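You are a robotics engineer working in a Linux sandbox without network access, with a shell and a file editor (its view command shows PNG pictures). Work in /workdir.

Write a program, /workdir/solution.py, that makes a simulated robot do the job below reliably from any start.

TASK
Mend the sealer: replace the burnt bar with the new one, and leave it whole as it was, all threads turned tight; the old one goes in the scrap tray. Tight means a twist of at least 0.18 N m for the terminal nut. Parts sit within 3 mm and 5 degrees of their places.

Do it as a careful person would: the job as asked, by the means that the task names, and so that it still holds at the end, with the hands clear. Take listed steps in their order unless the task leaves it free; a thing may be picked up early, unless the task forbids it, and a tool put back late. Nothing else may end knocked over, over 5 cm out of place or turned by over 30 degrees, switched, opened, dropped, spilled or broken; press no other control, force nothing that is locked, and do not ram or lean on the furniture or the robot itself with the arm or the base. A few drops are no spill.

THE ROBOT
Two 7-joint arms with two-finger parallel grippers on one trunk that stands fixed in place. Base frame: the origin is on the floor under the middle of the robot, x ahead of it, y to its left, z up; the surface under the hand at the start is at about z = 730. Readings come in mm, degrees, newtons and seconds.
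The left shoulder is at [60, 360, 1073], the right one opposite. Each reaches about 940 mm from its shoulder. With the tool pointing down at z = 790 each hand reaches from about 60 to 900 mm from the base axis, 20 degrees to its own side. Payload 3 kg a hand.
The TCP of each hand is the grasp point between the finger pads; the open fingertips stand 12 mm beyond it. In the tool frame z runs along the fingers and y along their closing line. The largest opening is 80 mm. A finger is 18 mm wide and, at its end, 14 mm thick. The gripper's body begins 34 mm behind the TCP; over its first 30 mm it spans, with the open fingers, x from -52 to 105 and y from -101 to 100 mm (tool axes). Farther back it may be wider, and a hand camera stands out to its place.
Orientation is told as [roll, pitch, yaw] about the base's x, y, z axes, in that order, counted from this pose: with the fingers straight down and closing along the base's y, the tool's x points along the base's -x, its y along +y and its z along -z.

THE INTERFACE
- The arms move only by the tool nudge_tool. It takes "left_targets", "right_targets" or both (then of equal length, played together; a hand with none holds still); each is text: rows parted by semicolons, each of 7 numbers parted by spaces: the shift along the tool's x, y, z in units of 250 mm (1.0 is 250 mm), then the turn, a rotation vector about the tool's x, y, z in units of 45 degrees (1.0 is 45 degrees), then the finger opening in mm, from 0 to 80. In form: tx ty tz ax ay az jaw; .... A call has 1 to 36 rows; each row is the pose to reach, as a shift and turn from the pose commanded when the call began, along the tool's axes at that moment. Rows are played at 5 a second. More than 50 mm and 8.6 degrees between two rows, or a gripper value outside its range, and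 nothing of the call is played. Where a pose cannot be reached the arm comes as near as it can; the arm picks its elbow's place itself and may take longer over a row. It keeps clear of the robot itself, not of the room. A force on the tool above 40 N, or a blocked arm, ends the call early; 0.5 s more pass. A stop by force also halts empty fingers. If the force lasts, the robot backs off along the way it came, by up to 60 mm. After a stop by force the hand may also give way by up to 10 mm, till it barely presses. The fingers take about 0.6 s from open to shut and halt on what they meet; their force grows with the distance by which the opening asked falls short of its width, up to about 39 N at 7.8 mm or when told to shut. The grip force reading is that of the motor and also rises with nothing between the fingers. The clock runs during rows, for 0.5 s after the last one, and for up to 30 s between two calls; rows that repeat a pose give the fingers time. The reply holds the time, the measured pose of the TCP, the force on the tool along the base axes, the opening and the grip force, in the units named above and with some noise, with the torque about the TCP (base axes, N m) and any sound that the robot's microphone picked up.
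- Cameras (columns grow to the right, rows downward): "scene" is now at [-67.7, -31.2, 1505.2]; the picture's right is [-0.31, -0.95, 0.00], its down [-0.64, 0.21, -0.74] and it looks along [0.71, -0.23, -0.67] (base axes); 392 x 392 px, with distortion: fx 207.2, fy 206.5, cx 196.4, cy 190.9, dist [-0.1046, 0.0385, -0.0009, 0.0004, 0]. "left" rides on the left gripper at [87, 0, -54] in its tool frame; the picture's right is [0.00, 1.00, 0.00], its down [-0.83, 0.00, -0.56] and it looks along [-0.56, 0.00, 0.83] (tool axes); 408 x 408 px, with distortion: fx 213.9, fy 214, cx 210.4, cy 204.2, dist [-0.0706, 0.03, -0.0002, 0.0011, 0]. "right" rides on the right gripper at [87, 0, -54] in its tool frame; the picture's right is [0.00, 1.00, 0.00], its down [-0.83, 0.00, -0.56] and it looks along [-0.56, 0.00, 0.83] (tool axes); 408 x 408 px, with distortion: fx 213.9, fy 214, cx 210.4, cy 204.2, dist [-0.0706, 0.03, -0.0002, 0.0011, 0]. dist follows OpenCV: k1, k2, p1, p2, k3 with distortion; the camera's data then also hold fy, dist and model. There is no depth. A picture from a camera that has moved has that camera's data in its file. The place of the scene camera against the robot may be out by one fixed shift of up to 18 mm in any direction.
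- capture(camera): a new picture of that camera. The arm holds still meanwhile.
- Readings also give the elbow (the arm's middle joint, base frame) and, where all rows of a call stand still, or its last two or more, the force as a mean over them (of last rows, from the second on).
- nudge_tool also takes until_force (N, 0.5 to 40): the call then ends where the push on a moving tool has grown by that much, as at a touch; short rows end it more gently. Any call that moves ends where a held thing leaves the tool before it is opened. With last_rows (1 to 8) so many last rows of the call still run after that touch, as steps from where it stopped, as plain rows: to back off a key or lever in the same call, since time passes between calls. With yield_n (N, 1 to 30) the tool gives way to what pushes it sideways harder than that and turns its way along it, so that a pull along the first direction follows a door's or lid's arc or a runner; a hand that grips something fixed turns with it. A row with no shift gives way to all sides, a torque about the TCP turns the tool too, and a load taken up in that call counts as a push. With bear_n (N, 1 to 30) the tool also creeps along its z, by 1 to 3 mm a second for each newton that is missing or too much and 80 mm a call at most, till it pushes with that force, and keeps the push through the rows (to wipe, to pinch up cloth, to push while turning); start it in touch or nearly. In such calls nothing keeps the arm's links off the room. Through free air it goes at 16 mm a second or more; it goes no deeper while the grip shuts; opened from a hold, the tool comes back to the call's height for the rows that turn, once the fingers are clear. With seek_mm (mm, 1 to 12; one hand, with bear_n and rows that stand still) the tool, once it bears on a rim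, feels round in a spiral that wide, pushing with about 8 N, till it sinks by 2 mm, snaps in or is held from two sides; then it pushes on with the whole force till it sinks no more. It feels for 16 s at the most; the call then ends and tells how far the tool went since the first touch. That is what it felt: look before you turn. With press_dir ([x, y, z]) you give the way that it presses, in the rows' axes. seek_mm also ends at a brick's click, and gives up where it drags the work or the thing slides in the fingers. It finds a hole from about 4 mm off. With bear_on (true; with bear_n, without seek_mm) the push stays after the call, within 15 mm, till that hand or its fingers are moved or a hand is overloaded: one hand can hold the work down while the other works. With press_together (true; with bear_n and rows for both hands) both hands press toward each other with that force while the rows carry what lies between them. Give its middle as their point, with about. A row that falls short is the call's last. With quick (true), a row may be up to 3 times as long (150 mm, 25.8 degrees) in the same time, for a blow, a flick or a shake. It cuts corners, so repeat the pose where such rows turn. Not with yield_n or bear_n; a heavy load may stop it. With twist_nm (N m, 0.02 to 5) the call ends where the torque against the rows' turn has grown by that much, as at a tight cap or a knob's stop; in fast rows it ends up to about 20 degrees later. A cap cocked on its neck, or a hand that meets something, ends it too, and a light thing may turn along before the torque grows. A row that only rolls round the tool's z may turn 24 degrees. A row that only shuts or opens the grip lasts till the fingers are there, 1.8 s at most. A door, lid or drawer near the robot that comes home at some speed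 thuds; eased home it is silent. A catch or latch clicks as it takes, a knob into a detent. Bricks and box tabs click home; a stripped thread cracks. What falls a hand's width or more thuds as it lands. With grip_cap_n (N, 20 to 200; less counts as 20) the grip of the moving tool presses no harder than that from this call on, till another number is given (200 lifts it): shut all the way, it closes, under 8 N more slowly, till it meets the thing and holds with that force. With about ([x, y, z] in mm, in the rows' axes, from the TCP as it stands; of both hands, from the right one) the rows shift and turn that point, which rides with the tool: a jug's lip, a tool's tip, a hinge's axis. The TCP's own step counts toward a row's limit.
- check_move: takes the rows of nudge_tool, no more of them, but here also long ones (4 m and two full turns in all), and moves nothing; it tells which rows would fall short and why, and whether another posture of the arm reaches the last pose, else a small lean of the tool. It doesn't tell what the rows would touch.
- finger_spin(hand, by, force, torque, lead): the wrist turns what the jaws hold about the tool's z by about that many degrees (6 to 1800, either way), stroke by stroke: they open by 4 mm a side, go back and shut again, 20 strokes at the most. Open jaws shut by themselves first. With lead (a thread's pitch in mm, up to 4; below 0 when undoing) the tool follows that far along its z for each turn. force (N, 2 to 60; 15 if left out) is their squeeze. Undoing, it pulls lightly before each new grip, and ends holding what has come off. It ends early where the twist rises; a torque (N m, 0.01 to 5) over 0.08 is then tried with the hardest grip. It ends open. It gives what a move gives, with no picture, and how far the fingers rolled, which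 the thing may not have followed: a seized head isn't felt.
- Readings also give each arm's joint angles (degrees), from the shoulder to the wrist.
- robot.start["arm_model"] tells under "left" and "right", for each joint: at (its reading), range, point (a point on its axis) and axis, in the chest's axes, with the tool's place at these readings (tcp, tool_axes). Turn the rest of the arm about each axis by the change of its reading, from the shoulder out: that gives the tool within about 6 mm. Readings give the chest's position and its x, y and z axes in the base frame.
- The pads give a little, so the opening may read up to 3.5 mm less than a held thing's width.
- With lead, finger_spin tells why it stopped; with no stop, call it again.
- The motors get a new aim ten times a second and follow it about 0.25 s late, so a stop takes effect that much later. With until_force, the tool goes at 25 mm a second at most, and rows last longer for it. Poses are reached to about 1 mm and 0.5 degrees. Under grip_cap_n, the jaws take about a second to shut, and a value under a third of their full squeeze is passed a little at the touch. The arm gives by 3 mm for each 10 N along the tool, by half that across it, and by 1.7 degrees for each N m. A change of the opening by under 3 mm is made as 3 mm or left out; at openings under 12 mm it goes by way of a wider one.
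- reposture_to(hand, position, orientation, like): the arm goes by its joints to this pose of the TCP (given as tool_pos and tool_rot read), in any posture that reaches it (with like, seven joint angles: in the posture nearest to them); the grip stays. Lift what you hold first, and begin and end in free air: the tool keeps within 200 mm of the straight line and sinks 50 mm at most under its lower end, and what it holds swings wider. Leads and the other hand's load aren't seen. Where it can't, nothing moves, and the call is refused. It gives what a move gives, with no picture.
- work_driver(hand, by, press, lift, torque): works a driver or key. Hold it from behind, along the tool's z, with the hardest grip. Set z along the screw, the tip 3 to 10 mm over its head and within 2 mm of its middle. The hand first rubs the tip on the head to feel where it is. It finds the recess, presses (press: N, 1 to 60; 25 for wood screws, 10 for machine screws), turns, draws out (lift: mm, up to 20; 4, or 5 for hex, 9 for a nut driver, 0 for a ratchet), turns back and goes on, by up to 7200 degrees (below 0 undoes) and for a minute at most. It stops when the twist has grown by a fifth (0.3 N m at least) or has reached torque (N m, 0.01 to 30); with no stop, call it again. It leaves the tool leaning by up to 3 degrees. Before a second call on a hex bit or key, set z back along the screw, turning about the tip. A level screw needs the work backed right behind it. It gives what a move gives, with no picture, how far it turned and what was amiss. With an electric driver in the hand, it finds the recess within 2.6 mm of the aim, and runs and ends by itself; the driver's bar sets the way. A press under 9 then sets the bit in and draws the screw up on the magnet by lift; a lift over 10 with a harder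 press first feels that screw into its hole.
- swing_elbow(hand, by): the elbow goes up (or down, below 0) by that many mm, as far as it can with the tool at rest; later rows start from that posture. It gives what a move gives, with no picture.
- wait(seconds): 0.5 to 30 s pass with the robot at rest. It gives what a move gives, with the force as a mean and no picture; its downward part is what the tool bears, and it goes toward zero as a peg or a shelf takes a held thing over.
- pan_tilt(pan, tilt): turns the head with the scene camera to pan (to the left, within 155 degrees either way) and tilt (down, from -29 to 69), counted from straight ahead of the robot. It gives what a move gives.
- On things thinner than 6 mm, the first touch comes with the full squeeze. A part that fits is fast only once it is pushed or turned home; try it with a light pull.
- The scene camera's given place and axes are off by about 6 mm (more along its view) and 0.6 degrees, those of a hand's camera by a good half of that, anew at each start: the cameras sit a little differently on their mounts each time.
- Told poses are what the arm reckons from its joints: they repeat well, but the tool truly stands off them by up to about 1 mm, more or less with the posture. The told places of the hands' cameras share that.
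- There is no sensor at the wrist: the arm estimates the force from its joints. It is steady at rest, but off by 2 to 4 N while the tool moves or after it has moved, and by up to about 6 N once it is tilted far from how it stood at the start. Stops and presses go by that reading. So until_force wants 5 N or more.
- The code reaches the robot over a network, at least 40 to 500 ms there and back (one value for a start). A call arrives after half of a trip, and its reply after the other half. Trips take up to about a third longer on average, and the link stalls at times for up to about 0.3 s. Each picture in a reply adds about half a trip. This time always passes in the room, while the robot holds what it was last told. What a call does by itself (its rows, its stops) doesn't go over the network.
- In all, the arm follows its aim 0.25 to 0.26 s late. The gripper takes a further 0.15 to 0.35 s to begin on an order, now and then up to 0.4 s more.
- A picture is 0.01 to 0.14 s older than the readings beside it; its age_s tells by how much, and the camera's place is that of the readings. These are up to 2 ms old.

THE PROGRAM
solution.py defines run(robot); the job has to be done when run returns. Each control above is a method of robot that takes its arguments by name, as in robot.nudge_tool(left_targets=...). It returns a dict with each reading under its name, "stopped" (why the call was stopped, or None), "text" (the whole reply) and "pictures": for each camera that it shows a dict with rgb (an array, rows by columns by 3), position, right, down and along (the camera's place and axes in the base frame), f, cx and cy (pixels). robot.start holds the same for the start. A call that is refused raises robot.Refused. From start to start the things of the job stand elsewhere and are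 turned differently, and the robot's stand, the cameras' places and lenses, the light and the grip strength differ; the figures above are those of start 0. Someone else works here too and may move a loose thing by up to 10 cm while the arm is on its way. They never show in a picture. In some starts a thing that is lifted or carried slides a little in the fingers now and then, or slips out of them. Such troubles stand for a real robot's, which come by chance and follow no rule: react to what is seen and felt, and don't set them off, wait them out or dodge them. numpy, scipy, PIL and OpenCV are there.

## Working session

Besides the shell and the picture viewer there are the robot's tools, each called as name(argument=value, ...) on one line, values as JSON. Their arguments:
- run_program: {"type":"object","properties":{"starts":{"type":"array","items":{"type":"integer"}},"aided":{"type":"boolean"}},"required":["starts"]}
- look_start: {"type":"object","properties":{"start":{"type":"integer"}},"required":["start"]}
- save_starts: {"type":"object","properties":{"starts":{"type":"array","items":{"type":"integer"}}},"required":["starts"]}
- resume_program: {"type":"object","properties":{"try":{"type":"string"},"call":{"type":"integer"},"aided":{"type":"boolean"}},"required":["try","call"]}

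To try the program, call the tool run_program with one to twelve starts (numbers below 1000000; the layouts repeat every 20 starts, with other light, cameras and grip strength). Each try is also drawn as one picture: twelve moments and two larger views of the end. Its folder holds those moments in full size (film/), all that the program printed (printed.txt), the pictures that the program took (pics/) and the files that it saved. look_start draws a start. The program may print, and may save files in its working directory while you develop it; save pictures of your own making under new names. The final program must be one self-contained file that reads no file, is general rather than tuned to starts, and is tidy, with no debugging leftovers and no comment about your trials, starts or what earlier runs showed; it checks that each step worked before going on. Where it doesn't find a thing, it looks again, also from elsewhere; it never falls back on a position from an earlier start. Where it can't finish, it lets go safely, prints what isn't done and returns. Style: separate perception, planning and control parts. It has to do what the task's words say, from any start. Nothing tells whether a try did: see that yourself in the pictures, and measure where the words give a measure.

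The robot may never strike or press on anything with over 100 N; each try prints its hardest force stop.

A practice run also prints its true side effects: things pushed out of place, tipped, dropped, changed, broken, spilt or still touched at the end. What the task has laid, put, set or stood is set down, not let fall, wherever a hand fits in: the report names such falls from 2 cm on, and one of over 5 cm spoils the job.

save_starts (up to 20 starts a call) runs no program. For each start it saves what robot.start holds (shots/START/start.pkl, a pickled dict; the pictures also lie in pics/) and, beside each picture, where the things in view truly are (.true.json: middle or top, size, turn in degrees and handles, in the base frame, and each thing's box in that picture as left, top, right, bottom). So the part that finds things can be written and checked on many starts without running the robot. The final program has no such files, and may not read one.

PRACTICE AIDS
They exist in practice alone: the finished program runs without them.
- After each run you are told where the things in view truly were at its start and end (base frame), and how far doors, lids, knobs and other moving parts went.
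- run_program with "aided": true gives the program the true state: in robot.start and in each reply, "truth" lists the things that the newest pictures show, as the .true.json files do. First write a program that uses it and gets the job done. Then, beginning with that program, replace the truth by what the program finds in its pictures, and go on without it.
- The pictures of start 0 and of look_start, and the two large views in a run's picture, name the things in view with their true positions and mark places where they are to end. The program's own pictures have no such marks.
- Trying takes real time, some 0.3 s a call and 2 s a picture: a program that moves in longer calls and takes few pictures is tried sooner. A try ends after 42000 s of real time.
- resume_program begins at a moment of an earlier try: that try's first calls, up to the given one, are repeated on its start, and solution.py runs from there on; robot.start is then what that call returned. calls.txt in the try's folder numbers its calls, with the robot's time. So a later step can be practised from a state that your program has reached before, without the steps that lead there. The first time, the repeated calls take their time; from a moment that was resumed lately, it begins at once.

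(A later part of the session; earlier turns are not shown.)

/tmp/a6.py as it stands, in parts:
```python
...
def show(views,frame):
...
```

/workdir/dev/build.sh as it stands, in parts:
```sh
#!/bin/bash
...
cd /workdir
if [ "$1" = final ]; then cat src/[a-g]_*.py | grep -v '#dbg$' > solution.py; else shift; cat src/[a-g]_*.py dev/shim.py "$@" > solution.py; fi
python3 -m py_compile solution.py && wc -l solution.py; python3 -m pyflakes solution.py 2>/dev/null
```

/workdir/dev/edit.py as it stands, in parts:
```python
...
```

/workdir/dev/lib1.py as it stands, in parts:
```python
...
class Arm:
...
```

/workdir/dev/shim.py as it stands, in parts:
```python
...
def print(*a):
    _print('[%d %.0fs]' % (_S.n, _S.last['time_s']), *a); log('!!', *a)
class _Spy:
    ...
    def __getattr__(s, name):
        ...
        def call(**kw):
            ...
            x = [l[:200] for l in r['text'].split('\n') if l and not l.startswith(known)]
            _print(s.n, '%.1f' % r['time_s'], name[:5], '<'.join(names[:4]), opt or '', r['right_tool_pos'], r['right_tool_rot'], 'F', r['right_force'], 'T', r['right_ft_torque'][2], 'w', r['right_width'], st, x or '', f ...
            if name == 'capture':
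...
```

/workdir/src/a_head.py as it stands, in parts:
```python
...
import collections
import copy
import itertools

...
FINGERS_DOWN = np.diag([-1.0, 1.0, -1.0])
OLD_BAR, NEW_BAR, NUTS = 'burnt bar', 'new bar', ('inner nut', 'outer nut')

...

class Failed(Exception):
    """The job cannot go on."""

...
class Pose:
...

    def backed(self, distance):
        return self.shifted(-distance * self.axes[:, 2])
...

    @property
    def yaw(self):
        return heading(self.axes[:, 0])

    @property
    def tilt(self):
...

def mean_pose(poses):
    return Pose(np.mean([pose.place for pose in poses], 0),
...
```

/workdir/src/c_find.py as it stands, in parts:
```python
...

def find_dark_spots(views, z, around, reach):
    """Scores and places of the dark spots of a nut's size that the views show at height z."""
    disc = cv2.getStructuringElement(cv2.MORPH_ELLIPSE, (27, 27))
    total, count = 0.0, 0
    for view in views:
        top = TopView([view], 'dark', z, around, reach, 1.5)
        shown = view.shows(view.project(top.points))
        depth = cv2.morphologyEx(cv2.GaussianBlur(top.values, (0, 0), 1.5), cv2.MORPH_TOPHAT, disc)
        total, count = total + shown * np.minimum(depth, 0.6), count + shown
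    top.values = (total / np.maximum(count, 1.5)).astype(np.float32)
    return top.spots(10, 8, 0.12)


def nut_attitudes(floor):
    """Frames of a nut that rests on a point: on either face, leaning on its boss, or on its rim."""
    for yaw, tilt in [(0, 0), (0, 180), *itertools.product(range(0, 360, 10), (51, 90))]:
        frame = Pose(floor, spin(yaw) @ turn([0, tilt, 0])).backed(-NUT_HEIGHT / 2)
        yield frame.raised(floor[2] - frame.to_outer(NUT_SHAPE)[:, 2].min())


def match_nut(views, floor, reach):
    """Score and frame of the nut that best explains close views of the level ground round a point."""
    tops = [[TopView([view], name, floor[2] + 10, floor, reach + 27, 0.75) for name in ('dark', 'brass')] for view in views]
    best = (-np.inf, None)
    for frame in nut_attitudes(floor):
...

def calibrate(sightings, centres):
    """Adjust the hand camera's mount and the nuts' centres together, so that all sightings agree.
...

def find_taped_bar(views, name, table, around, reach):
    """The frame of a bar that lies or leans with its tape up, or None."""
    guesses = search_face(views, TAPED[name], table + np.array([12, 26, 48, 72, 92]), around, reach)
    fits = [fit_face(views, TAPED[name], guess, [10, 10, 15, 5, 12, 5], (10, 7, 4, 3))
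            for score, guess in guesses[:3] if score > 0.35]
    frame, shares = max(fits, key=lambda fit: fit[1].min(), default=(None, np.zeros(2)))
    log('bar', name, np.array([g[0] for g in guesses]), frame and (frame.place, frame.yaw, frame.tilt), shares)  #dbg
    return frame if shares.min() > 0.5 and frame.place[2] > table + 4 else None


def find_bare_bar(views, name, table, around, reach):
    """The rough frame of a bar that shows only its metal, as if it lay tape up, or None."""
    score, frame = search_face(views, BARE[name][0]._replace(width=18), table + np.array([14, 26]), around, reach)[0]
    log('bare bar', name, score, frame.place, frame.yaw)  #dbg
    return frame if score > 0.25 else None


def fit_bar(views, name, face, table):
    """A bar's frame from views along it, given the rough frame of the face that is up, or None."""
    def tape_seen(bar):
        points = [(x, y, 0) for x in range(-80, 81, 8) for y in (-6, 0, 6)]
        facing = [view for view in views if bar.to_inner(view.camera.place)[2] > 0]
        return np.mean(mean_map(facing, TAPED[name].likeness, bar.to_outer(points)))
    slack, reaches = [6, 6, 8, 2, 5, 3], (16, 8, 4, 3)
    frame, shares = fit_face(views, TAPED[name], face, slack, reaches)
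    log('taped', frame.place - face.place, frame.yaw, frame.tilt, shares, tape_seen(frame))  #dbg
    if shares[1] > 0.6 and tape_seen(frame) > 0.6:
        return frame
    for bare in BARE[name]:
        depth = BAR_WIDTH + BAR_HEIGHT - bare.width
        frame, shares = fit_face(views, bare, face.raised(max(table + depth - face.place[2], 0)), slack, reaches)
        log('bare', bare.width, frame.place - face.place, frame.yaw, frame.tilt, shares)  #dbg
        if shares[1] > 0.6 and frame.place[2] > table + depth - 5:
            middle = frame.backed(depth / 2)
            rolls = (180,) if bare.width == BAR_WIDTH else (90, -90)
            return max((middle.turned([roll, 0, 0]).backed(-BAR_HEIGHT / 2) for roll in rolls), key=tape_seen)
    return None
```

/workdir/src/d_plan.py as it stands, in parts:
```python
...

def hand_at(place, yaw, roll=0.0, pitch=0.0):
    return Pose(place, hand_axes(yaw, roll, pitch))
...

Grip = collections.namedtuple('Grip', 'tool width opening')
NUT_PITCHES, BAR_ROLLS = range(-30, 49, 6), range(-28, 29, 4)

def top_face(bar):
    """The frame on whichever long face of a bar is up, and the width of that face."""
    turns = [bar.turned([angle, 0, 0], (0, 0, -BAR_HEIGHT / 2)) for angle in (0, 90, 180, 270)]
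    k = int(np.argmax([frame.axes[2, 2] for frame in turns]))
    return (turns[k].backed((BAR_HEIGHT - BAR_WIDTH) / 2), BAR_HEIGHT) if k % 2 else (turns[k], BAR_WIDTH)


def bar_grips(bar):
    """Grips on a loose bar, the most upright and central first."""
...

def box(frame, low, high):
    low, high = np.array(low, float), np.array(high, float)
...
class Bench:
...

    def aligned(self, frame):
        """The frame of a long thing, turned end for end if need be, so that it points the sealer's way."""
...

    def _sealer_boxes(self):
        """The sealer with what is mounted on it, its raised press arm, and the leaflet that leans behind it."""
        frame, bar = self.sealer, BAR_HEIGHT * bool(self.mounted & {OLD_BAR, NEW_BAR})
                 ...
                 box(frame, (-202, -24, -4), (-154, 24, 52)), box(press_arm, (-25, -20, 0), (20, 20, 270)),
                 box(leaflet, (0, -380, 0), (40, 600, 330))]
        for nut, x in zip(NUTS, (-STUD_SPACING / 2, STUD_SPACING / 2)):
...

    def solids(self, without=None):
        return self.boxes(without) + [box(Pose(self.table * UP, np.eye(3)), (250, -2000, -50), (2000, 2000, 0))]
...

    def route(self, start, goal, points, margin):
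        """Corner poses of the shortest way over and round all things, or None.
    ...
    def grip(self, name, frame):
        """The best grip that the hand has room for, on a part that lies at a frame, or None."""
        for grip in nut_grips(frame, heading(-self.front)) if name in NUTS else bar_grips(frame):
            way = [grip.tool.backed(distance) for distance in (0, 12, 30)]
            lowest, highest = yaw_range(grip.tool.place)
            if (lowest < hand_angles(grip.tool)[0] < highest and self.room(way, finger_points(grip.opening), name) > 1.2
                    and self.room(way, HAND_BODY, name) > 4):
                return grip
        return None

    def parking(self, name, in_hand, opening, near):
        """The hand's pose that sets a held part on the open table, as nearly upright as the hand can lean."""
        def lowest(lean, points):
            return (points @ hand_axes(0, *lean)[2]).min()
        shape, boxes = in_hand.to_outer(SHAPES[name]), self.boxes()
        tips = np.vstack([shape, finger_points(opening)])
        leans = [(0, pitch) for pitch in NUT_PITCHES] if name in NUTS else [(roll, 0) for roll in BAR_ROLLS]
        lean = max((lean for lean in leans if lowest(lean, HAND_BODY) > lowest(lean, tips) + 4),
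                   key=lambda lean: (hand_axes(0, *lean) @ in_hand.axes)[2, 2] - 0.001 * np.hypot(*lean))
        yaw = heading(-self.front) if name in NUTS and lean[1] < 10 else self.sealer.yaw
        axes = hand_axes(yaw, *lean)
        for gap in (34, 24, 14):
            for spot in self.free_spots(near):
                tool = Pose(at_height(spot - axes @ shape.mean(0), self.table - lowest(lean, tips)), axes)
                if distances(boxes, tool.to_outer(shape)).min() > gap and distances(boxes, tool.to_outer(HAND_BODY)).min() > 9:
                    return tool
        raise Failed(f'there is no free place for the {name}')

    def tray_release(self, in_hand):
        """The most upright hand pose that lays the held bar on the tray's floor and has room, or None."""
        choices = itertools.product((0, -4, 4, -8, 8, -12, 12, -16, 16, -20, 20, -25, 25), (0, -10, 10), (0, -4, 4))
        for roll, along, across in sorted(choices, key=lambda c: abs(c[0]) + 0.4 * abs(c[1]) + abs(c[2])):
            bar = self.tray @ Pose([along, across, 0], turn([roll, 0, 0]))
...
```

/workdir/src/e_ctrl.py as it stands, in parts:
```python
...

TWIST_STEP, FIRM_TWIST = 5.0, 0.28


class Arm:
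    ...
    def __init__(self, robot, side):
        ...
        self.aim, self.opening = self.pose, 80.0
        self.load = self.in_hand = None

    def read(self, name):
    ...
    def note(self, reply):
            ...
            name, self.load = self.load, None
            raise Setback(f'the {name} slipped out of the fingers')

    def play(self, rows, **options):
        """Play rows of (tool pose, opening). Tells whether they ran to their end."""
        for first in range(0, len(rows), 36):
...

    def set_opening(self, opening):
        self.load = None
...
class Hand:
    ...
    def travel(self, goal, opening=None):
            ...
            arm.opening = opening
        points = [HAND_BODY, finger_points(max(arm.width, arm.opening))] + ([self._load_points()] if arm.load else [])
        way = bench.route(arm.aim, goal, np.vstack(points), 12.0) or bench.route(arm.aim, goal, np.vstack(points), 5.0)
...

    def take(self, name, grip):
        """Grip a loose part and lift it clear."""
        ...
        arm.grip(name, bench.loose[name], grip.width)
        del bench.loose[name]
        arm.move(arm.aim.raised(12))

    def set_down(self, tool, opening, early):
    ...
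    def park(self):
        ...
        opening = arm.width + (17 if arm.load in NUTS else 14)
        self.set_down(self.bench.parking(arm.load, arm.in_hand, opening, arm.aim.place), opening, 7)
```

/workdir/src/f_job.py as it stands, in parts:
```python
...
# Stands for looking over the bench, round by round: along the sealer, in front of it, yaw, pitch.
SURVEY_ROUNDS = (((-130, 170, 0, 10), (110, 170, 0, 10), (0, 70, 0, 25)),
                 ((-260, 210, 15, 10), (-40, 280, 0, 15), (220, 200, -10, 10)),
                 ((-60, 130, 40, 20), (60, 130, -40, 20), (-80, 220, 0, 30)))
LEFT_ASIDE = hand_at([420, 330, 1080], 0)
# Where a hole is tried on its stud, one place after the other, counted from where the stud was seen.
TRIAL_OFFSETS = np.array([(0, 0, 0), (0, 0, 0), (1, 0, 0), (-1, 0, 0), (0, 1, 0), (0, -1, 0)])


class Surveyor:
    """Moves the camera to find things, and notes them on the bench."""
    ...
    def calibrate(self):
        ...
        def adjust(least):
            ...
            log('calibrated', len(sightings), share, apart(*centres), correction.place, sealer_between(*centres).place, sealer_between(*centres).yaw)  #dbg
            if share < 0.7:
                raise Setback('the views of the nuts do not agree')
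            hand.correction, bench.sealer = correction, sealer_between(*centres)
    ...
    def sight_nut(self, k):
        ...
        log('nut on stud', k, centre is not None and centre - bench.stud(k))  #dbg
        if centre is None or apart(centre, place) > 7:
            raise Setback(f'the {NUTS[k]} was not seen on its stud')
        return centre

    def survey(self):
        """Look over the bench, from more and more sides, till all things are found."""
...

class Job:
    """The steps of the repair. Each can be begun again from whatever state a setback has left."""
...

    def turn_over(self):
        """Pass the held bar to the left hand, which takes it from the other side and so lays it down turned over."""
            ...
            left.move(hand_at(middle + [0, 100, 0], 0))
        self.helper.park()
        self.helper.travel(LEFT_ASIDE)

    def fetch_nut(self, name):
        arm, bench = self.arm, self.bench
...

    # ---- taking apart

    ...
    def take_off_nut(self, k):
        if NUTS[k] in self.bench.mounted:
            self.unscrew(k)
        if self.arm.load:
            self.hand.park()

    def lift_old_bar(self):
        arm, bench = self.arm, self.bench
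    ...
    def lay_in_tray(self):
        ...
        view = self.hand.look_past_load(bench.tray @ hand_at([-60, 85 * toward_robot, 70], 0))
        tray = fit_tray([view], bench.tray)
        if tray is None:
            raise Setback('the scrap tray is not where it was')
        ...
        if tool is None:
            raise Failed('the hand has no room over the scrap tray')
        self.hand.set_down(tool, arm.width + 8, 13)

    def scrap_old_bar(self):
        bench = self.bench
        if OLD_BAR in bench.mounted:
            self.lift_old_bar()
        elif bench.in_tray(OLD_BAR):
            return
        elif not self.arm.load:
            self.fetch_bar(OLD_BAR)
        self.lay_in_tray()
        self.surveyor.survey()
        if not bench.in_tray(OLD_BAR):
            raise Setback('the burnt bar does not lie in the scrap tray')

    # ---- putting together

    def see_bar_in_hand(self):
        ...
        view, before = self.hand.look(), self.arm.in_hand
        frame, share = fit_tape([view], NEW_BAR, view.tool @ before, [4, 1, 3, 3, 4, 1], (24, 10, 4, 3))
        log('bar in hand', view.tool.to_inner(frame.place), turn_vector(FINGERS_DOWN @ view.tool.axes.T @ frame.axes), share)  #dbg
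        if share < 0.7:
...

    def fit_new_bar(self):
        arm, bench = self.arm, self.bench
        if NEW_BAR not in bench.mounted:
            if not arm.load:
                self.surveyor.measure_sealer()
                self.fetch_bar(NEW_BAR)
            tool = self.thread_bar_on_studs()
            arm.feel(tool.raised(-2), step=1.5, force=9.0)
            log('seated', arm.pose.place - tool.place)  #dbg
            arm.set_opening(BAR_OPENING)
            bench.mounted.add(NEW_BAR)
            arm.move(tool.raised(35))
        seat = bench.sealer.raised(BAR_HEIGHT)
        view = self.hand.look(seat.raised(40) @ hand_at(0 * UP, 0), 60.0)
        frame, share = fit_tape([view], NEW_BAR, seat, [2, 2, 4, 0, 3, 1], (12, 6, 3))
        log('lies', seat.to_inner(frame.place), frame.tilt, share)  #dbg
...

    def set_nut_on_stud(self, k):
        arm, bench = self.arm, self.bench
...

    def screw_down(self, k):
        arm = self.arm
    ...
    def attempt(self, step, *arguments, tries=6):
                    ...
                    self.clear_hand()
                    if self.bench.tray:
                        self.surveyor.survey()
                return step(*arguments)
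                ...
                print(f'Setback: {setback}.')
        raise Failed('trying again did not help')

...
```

```bash
cd /workdir; cp -r src src_v3; python3 - <<'E'
import sys; sys.path.insert(0,'dev')
from edit import edit
edit('a_head.py',
("""    def backed(self, distance):""","""    def rolled(self, angle):
        \"\"\"The frame of a bar that has turned about its long middle line.\"\"\"
        return self.turned([angle, 0, 0], (0, 0, -BAR_HEIGHT / 2))

    def backed(self, distance):""") if 0 else ("""def mean_pose(poses):""", """def top_face(bar):
    \"\"\"The frame on whichever long face of a bar is up, and the width of that face.\"\"\"
    turns = [bar.turned([angle, 0, 0], (0, 0, -BAR_HEIGHT / 2)) for angle in (0, 90, 180, 270)]
    k = int(np.argmax([frame.axes[2, 2] for frame in turns]))
    return (turns[k].backed((BAR_HEIGHT - BAR_WIDTH) / 2), BAR_HEIGHT) if k % 2 else (turns[k], BAR_WIDTH)


def mean_pose(poses):"""))

edit('c_find.py',
(("def find_dark_spots","def nut_attitudes"), '''def find_dark_spots(views, z, around, reach):
    """Scores and places of the dark spots of a nut's size that the views show at height z."""
    disc = cv2.getStructuringElement(cv2.MORPH_ELLIPSE, (27, 27))
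    total, count = 0.0, 0
    for view in views:
        top = TopView([view], 'dark', z, around, reach, 1.5)
        shown = view.shows(view.project(top.points))
        depth = cv2.morphologyEx(cv2.GaussianBlur(top.values, (0, 0), 1.5), cv2.MORPH_TOPHAT, disc)
        total, count = total + shown * np.minimum(depth, 0.6), count + shown
    top.values = (total / np.maximum(count, 1.5)).astype(np.float32)
    return top.spots(10, 8, 0.12)


def find_nut_spots(views, floors, around, reach):
    """Scores and places, on floors of these heights, where a brass ring or a dark spot hints at a nut."""
    spots = []
    for floor in floors:
        rings = TopView(views, 'brass', floor + NUT_HEIGHT, around, reach, 1.5).spots(RING_RADIUS, 2, 0.25)
        darks = find_dark_spots(views, floor + RIM_HEIGHT, around, reach)
        spots += [(score, at_height(place, floor)) for score, place in rings + darks]
    return spots


'''),
("def calibrate(", '''def see_nut(views, floor):
    """The frame of the nut that close views show near a point of a floor, or None."""
    centre = locate_ring(views, floor + NUT_HEIGHT * UP)
    if centre is not None:
        return Pose(centre, np.eye(3))
    score, frame = match_nut(views, floor, 24)
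    log('match', score, frame.place, frame.axes[:, 2])  #dbg
    return frame if score > 0.17 else None


def calibrate('''),
(("def find_taped_bar",None), '''def find_taped_bar(views, name, table, around, reach):
    """The frame of a bar that lies or leans with its tape up, or None."""
    guesses = search_face(views, TAPED[name], table + np.array([12, 26, 48, 72, 92]), around, reach)
    fits = [fit_face(views, TAPED[name], guess, [10, 10, 15, 1, 12, 5], (10, 7, 4, 3))
            for score, guess in guesses[:3] if score > 0.35]
    frame, shares = max(fits, key=lambda fit: fit[1].min(), default=(None, np.zeros(2)))
    log('bar', name, np.array([g[0] for g in guesses]), frame and (frame.place, frame.yaw, frame.tilt), shares)  #dbg
    return frame if shares.min() > 0.5 and frame.place[2] > table + 4 else None


def find_bare_bar(views, name, table, around, reach):
    """The rough frame of the upper face of a bar that shows its metal, or None."""
    score, frame = search_face(views, BARE[name][0]._replace(width=18), table + np.array([12, 24, 72]), around, reach)[0]
    log('bare bar', name, score, frame.place, frame.yaw)  #dbg
    return frame if score > 0.2 else None


def fit_bar(views, name, guess, table):
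    """A bar's frame from close views along it, given the rough frame of the face that is up, or None."""
    def likeness(face, frame):
        points = [(x, y * face.width, 0) for x in range(-80, 81, 8) for y in (-0.25, 0, 0.25)]
        facing = [view for view in views if frame.to_inner(view.camera.place)[2] > 0]
        return np.mean(mean_map(facing, face.likeness, frame.to_outer(points)))
    slack, reaches, taped = [6, 6, 8, 3, 5, 3], (16, 8, 4, 3), TAPED[name]
    frame, shares = fit_face(views, taped, guess, slack, reaches)
    log('taped', frame.place, frame.yaw, frame.axes[:, 2], shares, likeness(taped, frame))  #dbg
    if shares[1] > 0.6 and likeness(taped, frame) > 0.6:
        return frame
    for bare in BARE[name]:
        depth = BAR_WIDTH + BAR_HEIGHT - bare.width
        frame, shares = fit_face(views, bare, guess.raised(max(table + depth - guess.place[2], 0)), slack, reaches)
        log('bare', bare.width, frame.place, frame.yaw, frame.axes[:, 2], shares, likeness(bare, frame), likeness(taped, frame))  #dbg
        if shares[1] > 0.6 and likeness(bare, frame) > 0.4 and frame.place[2] > table + depth - 5:
            if bare.width == BAR_WIDTH:
                return frame if likeness(taped, frame) > 0.5 else frame.turned([180, 0, 0], (0, 0, -depth / 2))
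            sides = [frame.backed(depth / 2).turned([roll, 0, 0]).backed(-BAR_HEIGHT / 2) for roll in (90, -90)]
            return max(sides, key=lambda side: likeness(taped, side))
    return None


def see_bar(views, name, guess, table):
    """The frame of the bar that close views show at or near a guess for its upper face, or None."""
    frame = fit_bar(views, name, guess, table)
    for find in (find_taped_bar, find_bare_bar):
        if frame is None:
            face = find(views, name, table, guess.place, 135)
            frame = face and fit_bar(views, name, face, table)
    return frame
'''))

edit('d_plan.py',
(("def top_face(bar)","def bar_grips"),""),
("def hand_at(place", '''def wrist_allows(tool):
    """Whether a pose is within the wrist's yaws, and the fingers stay well out of line with the forearm."""
    lowest, highest = yaw_range(tool.place)
    reach = tool.place[:2] - SHOULDER
    lean_out = np.degrees(np.arcsin(tool.axes[:2, 2] @ unit(reach)))
    return lowest < hand_angles(tool)[0] < highest and lean_out < 0.085 * np.linalg.norm(reach) - 16


def hand_at(place'''),
("Grip = collections", '''def hand_points(opening):
    return np.vstack([HAND_BODY, finger_points(opening)])


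Grip = collections'''),
("def box(frame", '''def held_squarely(name, in_hand):
    """Whether a part sits between the fingers well enough to be put in its place."""
    lean = Pose(in_hand.place, FINGERS_DOWN @ in_hand.axes).tilt
    return lean < 5 if name in NUTS else lean < 14 and abs(in_hand.place[0]) < 35


def box(frame'''),
("    def _sealer_boxes(self):", '''    def note(self, name, frame):
        """Note a closely seen part: as mounted if it sits on its studs, else as loose."""
        if name in NUTS:
            stud = self.stud(NUTS.index(name), STUD_TOP)
            mounted = frame.tilt < 5 and apart(frame.place, stud) < 4 and frame.place[2] < stud[2] + NUT_HEIGHT - 3
        else:
            frame = self.aligned(frame)
            ends = (self.sealer.inverse() @ frame).to_outer([(x, 0, 0) for x in (-STUD_SPACING / 2, STUD_SPACING / 2)])
            mounted = frame.tilt < 10 and abs(abs(ends) - [STUD_SPACING / 2, 0, BAR_HEIGHT]).max() < 3
            log('lies', name, frame.place, frame.yaw, frame.axes[:, 2], ends.ravel(), mounted)  #dbg
        self.loose[name] = frame
        if mounted:
            self.mounted.add(name)
            del self.loose[name]

    def lies_low(self, name):
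        """Whether a loose part lies on the table itself, or a bar on something no higher than its rest."""
        top = self.loose[name].to_outer(SHAPES[name])[:, 2].max() - self.table
        return top < (NUT_HEIGHT + 3 if name in NUTS else REST_HEIGHT + BAR_HEIGHT + 6)

    def _sealer_boxes(self):'''),
('''"""The sealer with what is mounted on it, its raised press arm, and the leaflet that leans behind it."""''',
 '''"""The sealer with what is mounted on it, its raised press arm, its leaflet, and the next workplace."""'''),
("box(leaflet, (0, -380, 0), (40, 600, 330))]","box(leaflet, (0, -380, 0), (40, 600, 330)), box(frame, (275, -250, -BED_TOP), (900, 250, 40))]"),
("    def route(self", '''    def floor(self, place, without=None):
        """The point of the table, or of a low thing on it, that lies under a place."""
        column = at_height(place, self.table) + np.arange(-1, NUT_TOP + 10)[:, None] * UP
        inside = distances(self.solids(without), column).min(0) < 0.01
        return column[inside][-1] if inside.any() else column[0]

    def stand(self, place, yaw):
        """The lowest pose over a place in which the open hand has room, or None."""
        tools = (hand_at(place + rise * UP, yaw) for rise in range(0, 121, 10))
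        return next((tool for tool in tools if wrist_allows(tool) and self.room([tool], hand_points(80)) > 14), None)

    def route(self'''),
(("        for grip in nut_grips(frame, heading","    def parking"), '''        for grip in nut_grips(frame, heading(-self.front)) if name in NUTS else bar_grips(frame):
            way = [grip.tool.backed(distance) for distance in (0, 12, 30)]
            if (wrist_allows(grip.tool) and self.room(way, finger_points(grip.opening), name) > 1.2
                    and self.room(way, HAND_BODY, name) > 4):
                return grip
        return None

    def drag(self, name):
        """Where the fingertips press on a hemmed-in part, their opening, and the shift that frees it."""
        frame, boxes = self.loose[name], self.boxes(name)
        shape = frame.to_outer(SHAPES[name])
        gaps = np.minimum(distances(boxes, shape).min(1), 3) - 1.5
        if name in NUTS:
            top, opening, yaws = at_height(shape.mean(0), shape[:, 2].max()), 0.0, range(0, 360, 30)
        else:
            top, opening, yaws = top_face(frame)[0].place, 70.0, (frame.yaw - 90, frame.yaw + 90)
        for length, angle in itertools.product((25, 45, 70, 100), (0, 30, -30, 60, -60, 90, -90, 135, -135, 180)):
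            shift = length * spin(angle) @ self.front
            if all((distances(boxes, shape + t * shift).min(1) > gaps).all() for t in np.linspace(0.1, 1, 10)):
                for pitch, yaw in itertools.product((0, -10, 10, -20, 20), yaws):
                    axes = hand_axes(yaw, 0, pitch)
                    tool = Pose(top - axes @ (9 * np.sign(-axes[2, 0]), 0, FINGERTIP), axes)
                    way = [tool.backed(30), tool, tool.shifted(shift / 2), tool.shifted(shift)]
                    if wrist_allows(tool) and self.room(way, hand_points(opening), name) > 2.5:
                        if self.grip(name, frame.shifted(shift)):
                            return tool, opening, shift
                        break
        raise Setback(f'the hand has no room at the {name}')

'''),
("                if distances(boxes, tool.to_outer(shape)).min() > gap and distances(boxes, tool.to_outer(HAND_BODY)).min() > 9:",
 "                if (distances(boxes, tool.to_outer(shape)).min() > gap and wrist_allows(tool)\n                        and distances(boxes, tool.to_outer(HAND_BODY)).min() > 9):"),
)

edit('e_ctrl.py',
("""            raise Setback(f'the {name} slipped out of the fingers')
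""","""            raise Setback(f'the {name} slipped out of the fingers')
        if 'out of reach' in reply['text']:
            raise Setback('the arm fell short of a pose')
"""),
("        points = [HAND_BODY, finger_points(max(arm.width, arm.opening))] + ([self._load_points()] if arm.load else [])",
 "        points = [hand_points(max(arm.width, arm.opening))] + ([self._load_points()] if arm.load else [])"),
("""        del bench.loose[name]
        arm.move(arm.aim.raised(12))
""","""        if name not in NUTS and arm.in_hand.axes[0, 0] > 0:
            arm.in_hand = arm.in_hand.turned([0, 0, 180])
        del bench.loose[name]
        start = arm.aim
        rise = next((rise for rise in range(12, 90, 4) if bench.room([start.raised(rise)], self._load_points()) > 4), 12)
        if arm.feel(start.raised(rise), step=3.0, force=10.0):
            bench.loose[name] = start @ arm.in_hand
            arm.feel(start, step=2.0)
            arm.set_opening(grip.opening)
            raise Setback(f'the {name} is caught')

    def drag(self, name):
        \"\"\"Pull a hemmed-in part into the open with the fingertips pressed on its top.\"\"\"
        arm, bench = self.arm, self.bench
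        tool, opening, shift = bench.drag(name)
        log('drag', tool.place, hand_angles(tool), shift)  #dbg
        self.travel(tool.backed(25), opening)
        if not arm.feel(tool.backed(-5), step=1.5, force=6.0):
            raise Setback(f'the {name} was not felt where it was seen')
        arm.move(arm.aim.shifted(shift), step=4.0, bear_n=8.0)
        bench.loose[name] = bench.loose[name].shifted(shift)
        arm.move(arm.aim.backed(25))
"""),
("        self.set_down(self.bench.parking(arm.load, arm.in_hand, opening, arm.aim.place), opening, 7)",
 "        sag = 0.25 * abs(arm.in_hand.place[0])\n        self.set_down(self.bench.parking(arm.load, arm.in_hand, opening, arm.aim.place), opening, 8 + sag)"),
("""        self.load = self.in_hand = None
""","""        self.load = self.in_hand = None
"""),
)
E
grep -n "def note" -A8 src/e_ctrl.py
```

```text
28:    def note(self, reply):
29-        self.reply = reply
30-        if self.load and (self.width < 5 or 'left the tool' in (reply['stopped'] or '')):
31-            name, self.load = self.load, None
32-            raise Setback(f'the {name} slipped out of the fingers')
33-        if 'out of reach' in reply['text']:
34-            raise Setback('the arm fell short of a pose')
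35-
36-    def play(self, rows, **options):
```

```bash
cd /workdir; python3 - <<'E'
import sys; sys.path.insert(0,'dev')
from edit import edit
edit('a_head.py',
("class Failed(Exception):", '''class Slip(Setback):
    """A part has left the fingers, at about this frame."""

    def __init__(self, name, frame):
        super().__init__(f'the {name} slipped out of the fingers')
        self.name, self.frame = name, frame


class Failed(Exception):'''))
edit('d_plan.py',
("    def lies_low(self", '''    def note_fall(self, name, frame):
        """Expect a part that has slipped to lie right under where it was."""
        self.loose.pop(name, None)
        solids, shape = self.solids(), frame.to_outer(SHAPES[name])
        drop = next((drop for drop in range(0, 400, 2) if distances(solids, shape - drop * UP).min() < 1), 0)
        self.loose[name] = frame.raised(-drop)

    def lies_low(self'''),
("    def floor(self", '''    def nut_fits(self, name, floor):
        """Whether a nut could stand on this point: something is there to bear it, and the other nut isn't."""
        others = [self.stud(k) if other in self.mounted else self.loose[other].place
                  for k, other in enumerate(NUTS) if other != name]
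        ground = self.floor(floor, name)
        x, y, _ = self.sealer.to_inner(floor)
        return abs(ground[2] - floor[2]) < 13 and apart(others[0], floor) > 22 and x < 275 and floor[0] > 260

    def floor(self'''),
("def box(frame", '''def middle_of(name, frame):
    return frame.to_outer(SHAPES[name]).mean(0)


def box(frame'''),
("    def solids(self", '''    def look_alikes(self, name):
        """The corners of the things that could be taken for a bar's bare metal."""
        corners = np.array(list(itertools.product((-1, 1), repeat=3)))
        bodies = [frame.to_outer(SHAPES[other]) for other, frame in self.loose.items() if other != name]
        return bodies + [self.rest.to_outer(corners * [82, 25, 7] - 6 * UP)] if self.rest else bodies

    def solids(self'''),
)
edit('e_ctrl.py',
("""            raise Setback(f'the {name} slipped out of the fingers')
""","""            raise Slip(name, self.pose @ self.in_hand)
"""),
("    def set_opening(self", '''    def unwind(self, pose):
        """Go by the joints to a pose in free air, in a posture like the one at the start."""
        yaw, roll, pitch = hand_angles(pose)
        self.note(self.robot.reposture_to(hand=self.side, position=pose.place.tolist(), orientation=[roll, pitch, yaw],
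                                          like=list(self.robot.start[f'{self.side}_joint angles'])))
        self.aim = pose

    def set_opening(self'''),
("    def take(self", '''    def draw_back(self):
        """Come out of whatever the hand is in, and straighten a wrist that has wound up."""
        arm = self.arm
        if not arm.load:
            arm.set_opening(min(arm.width + 8, 80.0))
        with contextlib.suppress(Setback):
            arm.feel(arm.aim.raised(25) if arm.load else arm.aim.backed(25), force=12.0)
        if abs(arm.read('joint angles')[4]) > 110:
            with contextlib.suppress(Setback):
                arm.move(Pose(at_height(arm.aim.place, REST_POSES[arm.side].place[2]), arm.aim.axes))
            arm.unwind(REST_POSES[arm.side])

    def take(self'''),
("TWIST_STEP, FIRM_TWIST = 5.0, 0.28\n", "TWIST_STEP, FIRM_TWIST = 5.0, 0.28\nREST_POSES = {'left': hand_at([420, 330, 1080], 0), 'right': hand_at([440, -250, 1040], 0)}\n"),
)
edit('a_head.py',("import copy\n","import contextlib\nimport copy\n"))
edit('f_job.py',
(("SURVEY_ROUNDS =","# Where a hole"), '''SURVEY_ROUNDS = (((-130, 170, 0, 10), (110, 170, 0, 10), (0, 70, 0, 25)),
                 ((-260, 210, 15, 10), (-40, 280, 0, 15), (200, 200, -10, 10)),
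                 ((-60, 130, 40, 20), (60, 130, -40, 20), (30, 20, 90, 0)))
'''),
(("    def survey(self):","class Job:"), '''    def inspect(self, name, guess):
        """Look closely at where a part is thought to lie, and note it. Tells whether it was seen."""
        look = self._look_at_nut if name in NUTS else self._look_at_bar
        frame = look(name, guess)
        if frame and apart(middle_of(name, frame), middle_of(name, guess)) > 18:
            frame = look(name, frame)
        if frame:
            self.bench.note(name, frame)
        return frame is not None

    def _look_at_nut(self, name, guess):
        bench = self.bench
        floor = bench.floor(middle_of(name, guess), name)
        stands = [bench.stand(floor + 45 * UP, heading(-bench.front) + yaw) for yaw in (0, 60, -60, -90, 90, -30, 30)]
        views = [self.hand.look(stand, 80.0) for stand in [stand for stand in stands if stand][2::-1]]
        frame = see_nut(views, floor) if views else None
        log('nut', name, floor, frame and (frame.place, frame.axes[:, 2]))  #dbg
        return frame

    def _look_at_bar(self, name, guess):
        bench = self.bench
        face = bench.aligned(top_face(guess)[0])
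        places = [face.to_outer([along, side, 0]) + 65 * UP for along in (-25, 40) for side in (-28, 28)]
        stands = [bench.stand(place, face.yaw) for place in places]
        views = [self.hand.look(stand, 80.0) for stand in [stand for stand in stands if stand][:2]]
        return see_bar(views, name, face, bench.table) if views else None

    def survey(self, wanted):
        """Look over the bench, from more and more sides, till the tray and the wanted part are found."""
        bench, views, tried = self.bench, [], []
        for stands in SURVEY_ROUNDS:
            views += [self.hand.look_past_load(self.over_sealer(along, 170 if self.arm.load else 290, yaw, out, pitch))
                      for along, out, yaw, pitch in stands]
            seen = self._note_things(views) | bench.mounted | {self.arm.load}
            if TRAY in seen and (wanted in seen or self._hunt(wanted, views, tried)):
                return
        raise Setback(f'the {wanted if TRAY in seen else TRAY} was not found')

    def _note_things(self, views):
        """Note where the views show the sealer, the tray and the bars' tapes. Gives the names of what they show."""
        bench, seen = self.bench, set()
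        sealer = find_sealer_by_bed(views, bench.sealer)
        log('sealer by bed', sealer and (sealer.place - bench.sealer.place, sealer.yaw))  #dbg
        if sealer and apart(sealer.place, bench.sealer.place) > 20:
            bench.sealer = sealer
        tray = find_tray(views, bench.table, bench.middle, 450)
        if tray:
            bench.tray = bench.aligned(tray)
            seen.add(TRAY)
        for name in {OLD_BAR, NEW_BAR} - bench.mounted - {self.arm.load}:
            frame = find_taped_bar(views, name, bench.table, bench.middle, 400)
            if frame:
                bench.loose[name] = bench.aligned(frame)
                seen.add(name)
        if bench.rest is None and NEW_BAR in seen:
            bench.rest = Pose(at_height(bench.loose[NEW_BAR].place, bench.table + REST_HEIGHT), spin(bench.loose[NEW_BAR].yaw))
        return seen

    def _hunt(self, name, views, tried):
        """Look closely at the likeliest places not yet tried for a part that is hard to see. Tells whether it is at one."""
        bench = self.bench
        near = bench.loose[name].place if name in bench.loose else bench.middle
        for _ in range(3):
            if name in NUTS:
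                spots = find_nut_spots(views, bench.table + np.array([0, 17, 68]), near, 300)
                spots = [(score - apart(floor, near) / 1000, floor) for score, floor in spots if bench.nut_fits(name, floor)
                         and all(apart(floor, frame.place) > 20 for frame in tried)]
                log('spots', sorted(spots, key=lambda spot: -spot[0])[:5])  #dbg
                guess = spots and Pose(max(spots, key=lambda spot: spot[0])[1] + NUT_HEIGHT * UP, np.eye(3))
            else:
                bodies = bench.look_alikes(name) + [frame.to_outer(BAR_SHAPE) for frame in tried]
                guess = find_bare_bar([view.without(bodies) for view in views], name, bench.table, near, 270)
            if not guess:
                return False
            if self.inspect(name, guess):
                return True
            tried.append(guess)
        return False


'''),
("        self.helper.park()\n        self.helper.travel(LEFT_ASIDE)\n", "        self.withdraw_helper()\n"),
("    def turn_over(self):", '''    def withdraw_helper(self):
        if self.helper.arm.load:
            self.helper.park()
        self.helper.travel(REST_POSES['left'])

    def turn_over(self):'''),
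(("    def fetch_nut(self","    # ---- taking apart"), '''    def pick_up(self, name):
        """Take a loose part from where it is seen to lie, or first make room for the fingers."""
        bench, hand = self.bench, self.hand
        if not self.surveyor.inspect(name, bench.loose[name]):
            raise Setback(f'the {name} is not where it was')
        if name in bench.loose:
            grip, low = bench.grip(name, bench.loose[name]), bench.lies_low(name)
            log('grip', grip and (grip.tool.place, hand_angles(grip.tool), grip.width, grip.opening), low)  #dbg
            if grip is None:
                return hand.drag(name)
            hand.take(name, grip)
            if not low:
                hand.park()

    def fetch(self, name):
        """Get a part squarely into the hand, unless it is on its studs. One that lies badly is first laid down better."""
        arm, bench = self.arm, self.bench
        for _ in range(16):
            if name in bench.mounted or arm.load and held_squarely(name, arm.in_hand):
                return
            if not arm.load:
                if bench.lies_low(name):
                    self.surveyor.measure_sealer()
                self.pick_up(name)
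            elif name not in NUTS and arm.in_hand.axes[2, 2] > 0.97 and abs(arm.in_hand.place[0]) < 35:
                self.turn_over()
            else:
                self.hand.park()
        raise Setback(f'the {name} could not be taken squarely')

'''),
("""        if NUTS[k] in self.bench.mounted:
            self.unscrew(k)
        if self.arm.load:
            self.hand.park()
""","""        self.fetch(NUTS[k])
        if not self.arm.load:
            self.unscrew(k)
        self.hand.park()
"""),
(("    def scrap_old_bar(self)","    # ---- putting"), '''    def scrap_old_bar(self):
        if not self.bench.in_tray(OLD_BAR):
            self.fetch(OLD_BAR)
            if not self.arm.load:
                self.lift_old_bar()
            self.lay_in_tray()
            self.surveyor.survey(OLD_BAR)
            if not self.bench.in_tray(OLD_BAR):
                raise Setback('the burnt bar does not lie in the scrap tray')

'''),
("        tray = fit_tray([view], bench.tray)\n","        tray = fit_tray([view], bench.tray)\n"),
("""            raise Failed('the hand has no room over the scrap tray')
""","""            self.hand.park()
            raise Setback('the hand has no room over the scrap tray')
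"""),
("frame, share = fit_tape([view], NEW_BAR, view.tool @ before, [4, 1, 3, 3, 4, 1], (24, 10, 4, 3))",
 "frame, shares = fit_face([view], TAPED[NEW_BAR], view.tool @ before, [4, 1, 3, 3, 4, 1], (24, 10, 4, 3))"),
("view.tool.axes.T @ frame.axes), share)","view.tool.axes.T @ frame.axes), shares)"),
("        if share < 0.7:\n            self.arm.move","        if shares[1] < 0.7 or shares[0] < 0.3:\n            self.arm.move"),
(("    def fit_new_bar(self)","    def set_nut_on_stud"), '''    def fit_new_bar(self):
        arm, bench = self.arm, self.bench
        self.fetch(NEW_BAR)
        if arm.load:
            tool = self.thread_bar_on_studs()
            arm.feel(tool.raised(-2), step=1.5, force=9.0)
            log('seated', arm.pose.place - tool.place)  #dbg
            bench.loose[NEW_BAR] = arm.pose @ arm.in_hand
            arm.set_opening(BAR_OPENING)
            arm.move(tool.raised(35))
            self.surveyor.inspect(NEW_BAR, bench.loose[NEW_BAR])
        if NEW_BAR not in bench.mounted:
            raise Setback('the new bar does not lie flat on the bed')

'''),
(("    def screw_down(self",None), '''    def run_down(self, k):
        """Turn a nut down to just short of its seat. Gives the top of it, or None if it does not follow its thread."""
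        arm, yaws = self.arm, self.bench.stroke_range(k)[::-1]
        feed, expected = PITCH * (yaws[0] - yaws[1]) / 360, np.inf
        top = self.surveyor.sight_nut(k)
        while top[2] < expected + 1.5:
            count = int(min(top[2] - self.seats[k] - 0.8, 3.0) / feed)
            arm.approach(hand_at(top - 0.5 * UP, hand_angles(arm.aim)[0]))
            if count < 1:
                return top
            arm.strokes(top - 0.5 * UP, yaws, count, -feed)
            arm.set_opening(NUT_OPENING)
            expected, top = top[2] - max(count * feed, 1.6), self.surveyor.sight_nut(k)
        return None

    def fit_nut(self, k):
        arm, name = self.arm, NUTS[k]
        self.fetch(name)
        if arm.load:
            self.set_nut_on_stud(k)
        top = self.run_down(k)
        if top is None:
            self.unscrew(k)
            self.hand.park()
            raise Setback(f'the {name} did not go down its thread')
        firm = arm.tighten(top - UP, self.bench.stroke_range(k)[::-1], 2.2 * 360)
        arm.set_opening(NUT_OPENING)
        if not firm or abs(self.surveyor.sight_nut(k)[2] - self.seats[k]) > 1.2:
            raise Setback(f'the {name} is not tight')
        self.tight.add(name)
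        arm.move(arm.aim.raised(18))

    # ---- the whole

    def get_ready(self):
        self.surveyor.find_sealer()
        self.surveyor.calibrate()
        self.surveyor.survey(NEW_BAR)

    def check_tray(self):
        self.surveyor.survey(OLD_BAR)
        self.scrap_old_bar()

    def clear_hands(self):
        self.hand.draw_back()
        if apart(self.helper.arm.pose.place, REST_POSES['left'].place) > 20:
            self.helper.draw_back()
            self.withdraw_helper()

    def attempt(self, part, step, *arguments):
        """Do a step with a part. After a setback, look for the part again and take the step up from there."""
        for number in range(TRIES):
            try:
                if number:
                    self.clear_hands()
                    if self.bench.rest:
                        self.surveyor.survey(part)
                return step(*arguments)
            except Setback as setback:
                print(f'Setback: {setback}.')
                if isinstance(setback, Slip):
                    self.bench.note_fall(setback.name, setback.frame)
        raise Failed(f'{TRIES} tries with the {part} did not help')

    def mend(self):
        self.helper.arm.move(REST_POSES['left'], step=30.0)
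        self.attempt('sealer', self.get_ready)
        for k in (0, 1):
            self.attempt(NUTS[k], self.take_off_nut, k)
        self.attempt(OLD_BAR, self.scrap_old_bar)
        self.attempt(NEW_BAR, self.fit_new_bar)
        for k in (1, 0):
            self.attempt(NUTS[k], self.fit_nut, k)
        self.attempt(OLD_BAR, self.check_tray)


def run(robot):
    Job(robot).mend()
'''),
("LEFT_ASIDE = hand_at([420, 330, 1080], 0)\n","") if 0 else ("class Surveyor:", "class Surveyor:"),
("(0, 1, 0), (0, -1, 0)])\n","(0, 1, 0), (0, -1, 0)])\nTRIES = 8\n"),
("""        if centre is None or apart(centre, place) > 7:
            raise""","""        if centre is None or apart(centre, place) > 7:
            bench.mounted.remove(NUTS[k])
            bench.loose[NUTS[k]] = Pose(bench.stud(k), np.eye(3))
            raise"""),
)
edit('a_head.py',("OLD_BAR, NEW_BAR, NUTS = 'burnt bar', 'new bar', ('inner nut', 'outer nut')","OLD_BAR, NEW_BAR, TRAY, NUTS = 'burnt bar', 'new bar', 'scrap tray', ('inner nut', 'outer nut')"))
edit('d_plan.py',("    def aligned(self", '''    @property
    def middle(self):
        return self.sealer.place + 150 * self.front

    def aligned(self'''))
E
grep -n "LEFT_ASIDE" src/*.py; dev/build.sh dev
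```

```text
1724 solution.py
```

```bash
cd /workdir; python3 - <<'E'
import sys; sys.path.insert(0,'dev')
from edit import edit
edit('f_job.py',
(("        feed, expected = PITCH","    def fit_nut"), '''        feed, top = PITCH * (yaws[0] - yaws[1]) / 360, self.surveyor.sight_nut(k)
        for _ in range(8):
            count = int(min(top[2] - self.seats[k] - 0.8, 3.0) / feed)
            arm.approach(hand_at(top - 0.5 * UP, hand_angles(arm.aim)[0]))
            if count < 1:
                return top
            arm.strokes(top - 0.5 * UP, yaws, count, -feed)
            arm.set_opening(NUT_OPENING)
            expected, top = top[2] - count * feed, self.surveyor.sight_nut(k)
            if top[2] > expected + 1.5:
                break
        return None

'''),
("self.attempt('sealer', self.get_ready)","self.attempt(NEW_BAR, self.get_ready)"),
("                    if self.bench.rest:\n","                    if self.bench.tray:\n"),
("raise Failed(f'{TRIES} tries with the {part} did not help')","raise Failed('trying again did not help')"),
("""                return hand.drag(name)
            hand.take(name, grip)
            if not low:
                hand.park()
""","""                hand.drag(name)
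            else:
                hand.take(name, grip)
                if not low:
                    hand.park()
"""))
s=open('dev/shim.py').read()
s=s.replace("'w', r['right_width'], st,","'w', r['right_width'], 'j', r['right_joint angles'][4:6], st,")
s=s.replace("    _print('[%d %.0fs]' % (_S.n, _S.last['time_s']), *a); log('!!', *a)","    _print('[%d]' % _S.n, *[str(x).replace('Setback: the ', '').replace(' out of the fingers', '') for x in a]); log('!!', *a)")
open('dev/shim.py','w').write(s)
E
cat > /tmp/x4.py <<'E'

_DROPS = {'take_off_nut': 0.5, 'scrap_old_bar': 1.0, 'fit_new_bar': 1.0, 'fit_nut': 0.7}
def _experiment(robot):
    job = Job(robot); arm, bench = job.arm, job.bench
    rng = np.random.default_rng(int(np.asarray(robot.start['pictures']['scene']['rgb'], np.int64).sum()))
    done = set()
    def hook(kw, names):
        if not arm.load or 'right_targets' not in kw or names[0] != 'travel': return
        fr, phase = _sys._getframe(), None
        while fr:
            if fr.f_code.co_name in _DROPS: phase = fr.f_code.co_name
            fr = fr.f_back
        rows = [r.split() for r in kw['right_targets'].split(';')]
        key = (phase, arm.load)
        if phase is None or key in done or len(rows) < 8: return
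        done.add(key)
        if rng.random() > _DROPS[phase]: return
        r = int(rng.integers(len(rows) // 5, len(rows)))
        r = min(r, 31)
        rows = rows[:r] + [rows[r][:6] + ['%.1f' % j] for j in (arm.width + 7, arm.width + 7, arm.width + 7, 0, 0)]
        log('INJECT', key, r)
        return dict(kw, right_targets='; '.join(' '.join(x) for x in rows))
    robot.hook = hook
    job.mend()
    print('done')
E
dev/build.sh dev /tmp/x4.py
```

```text
1751 solution.py
```

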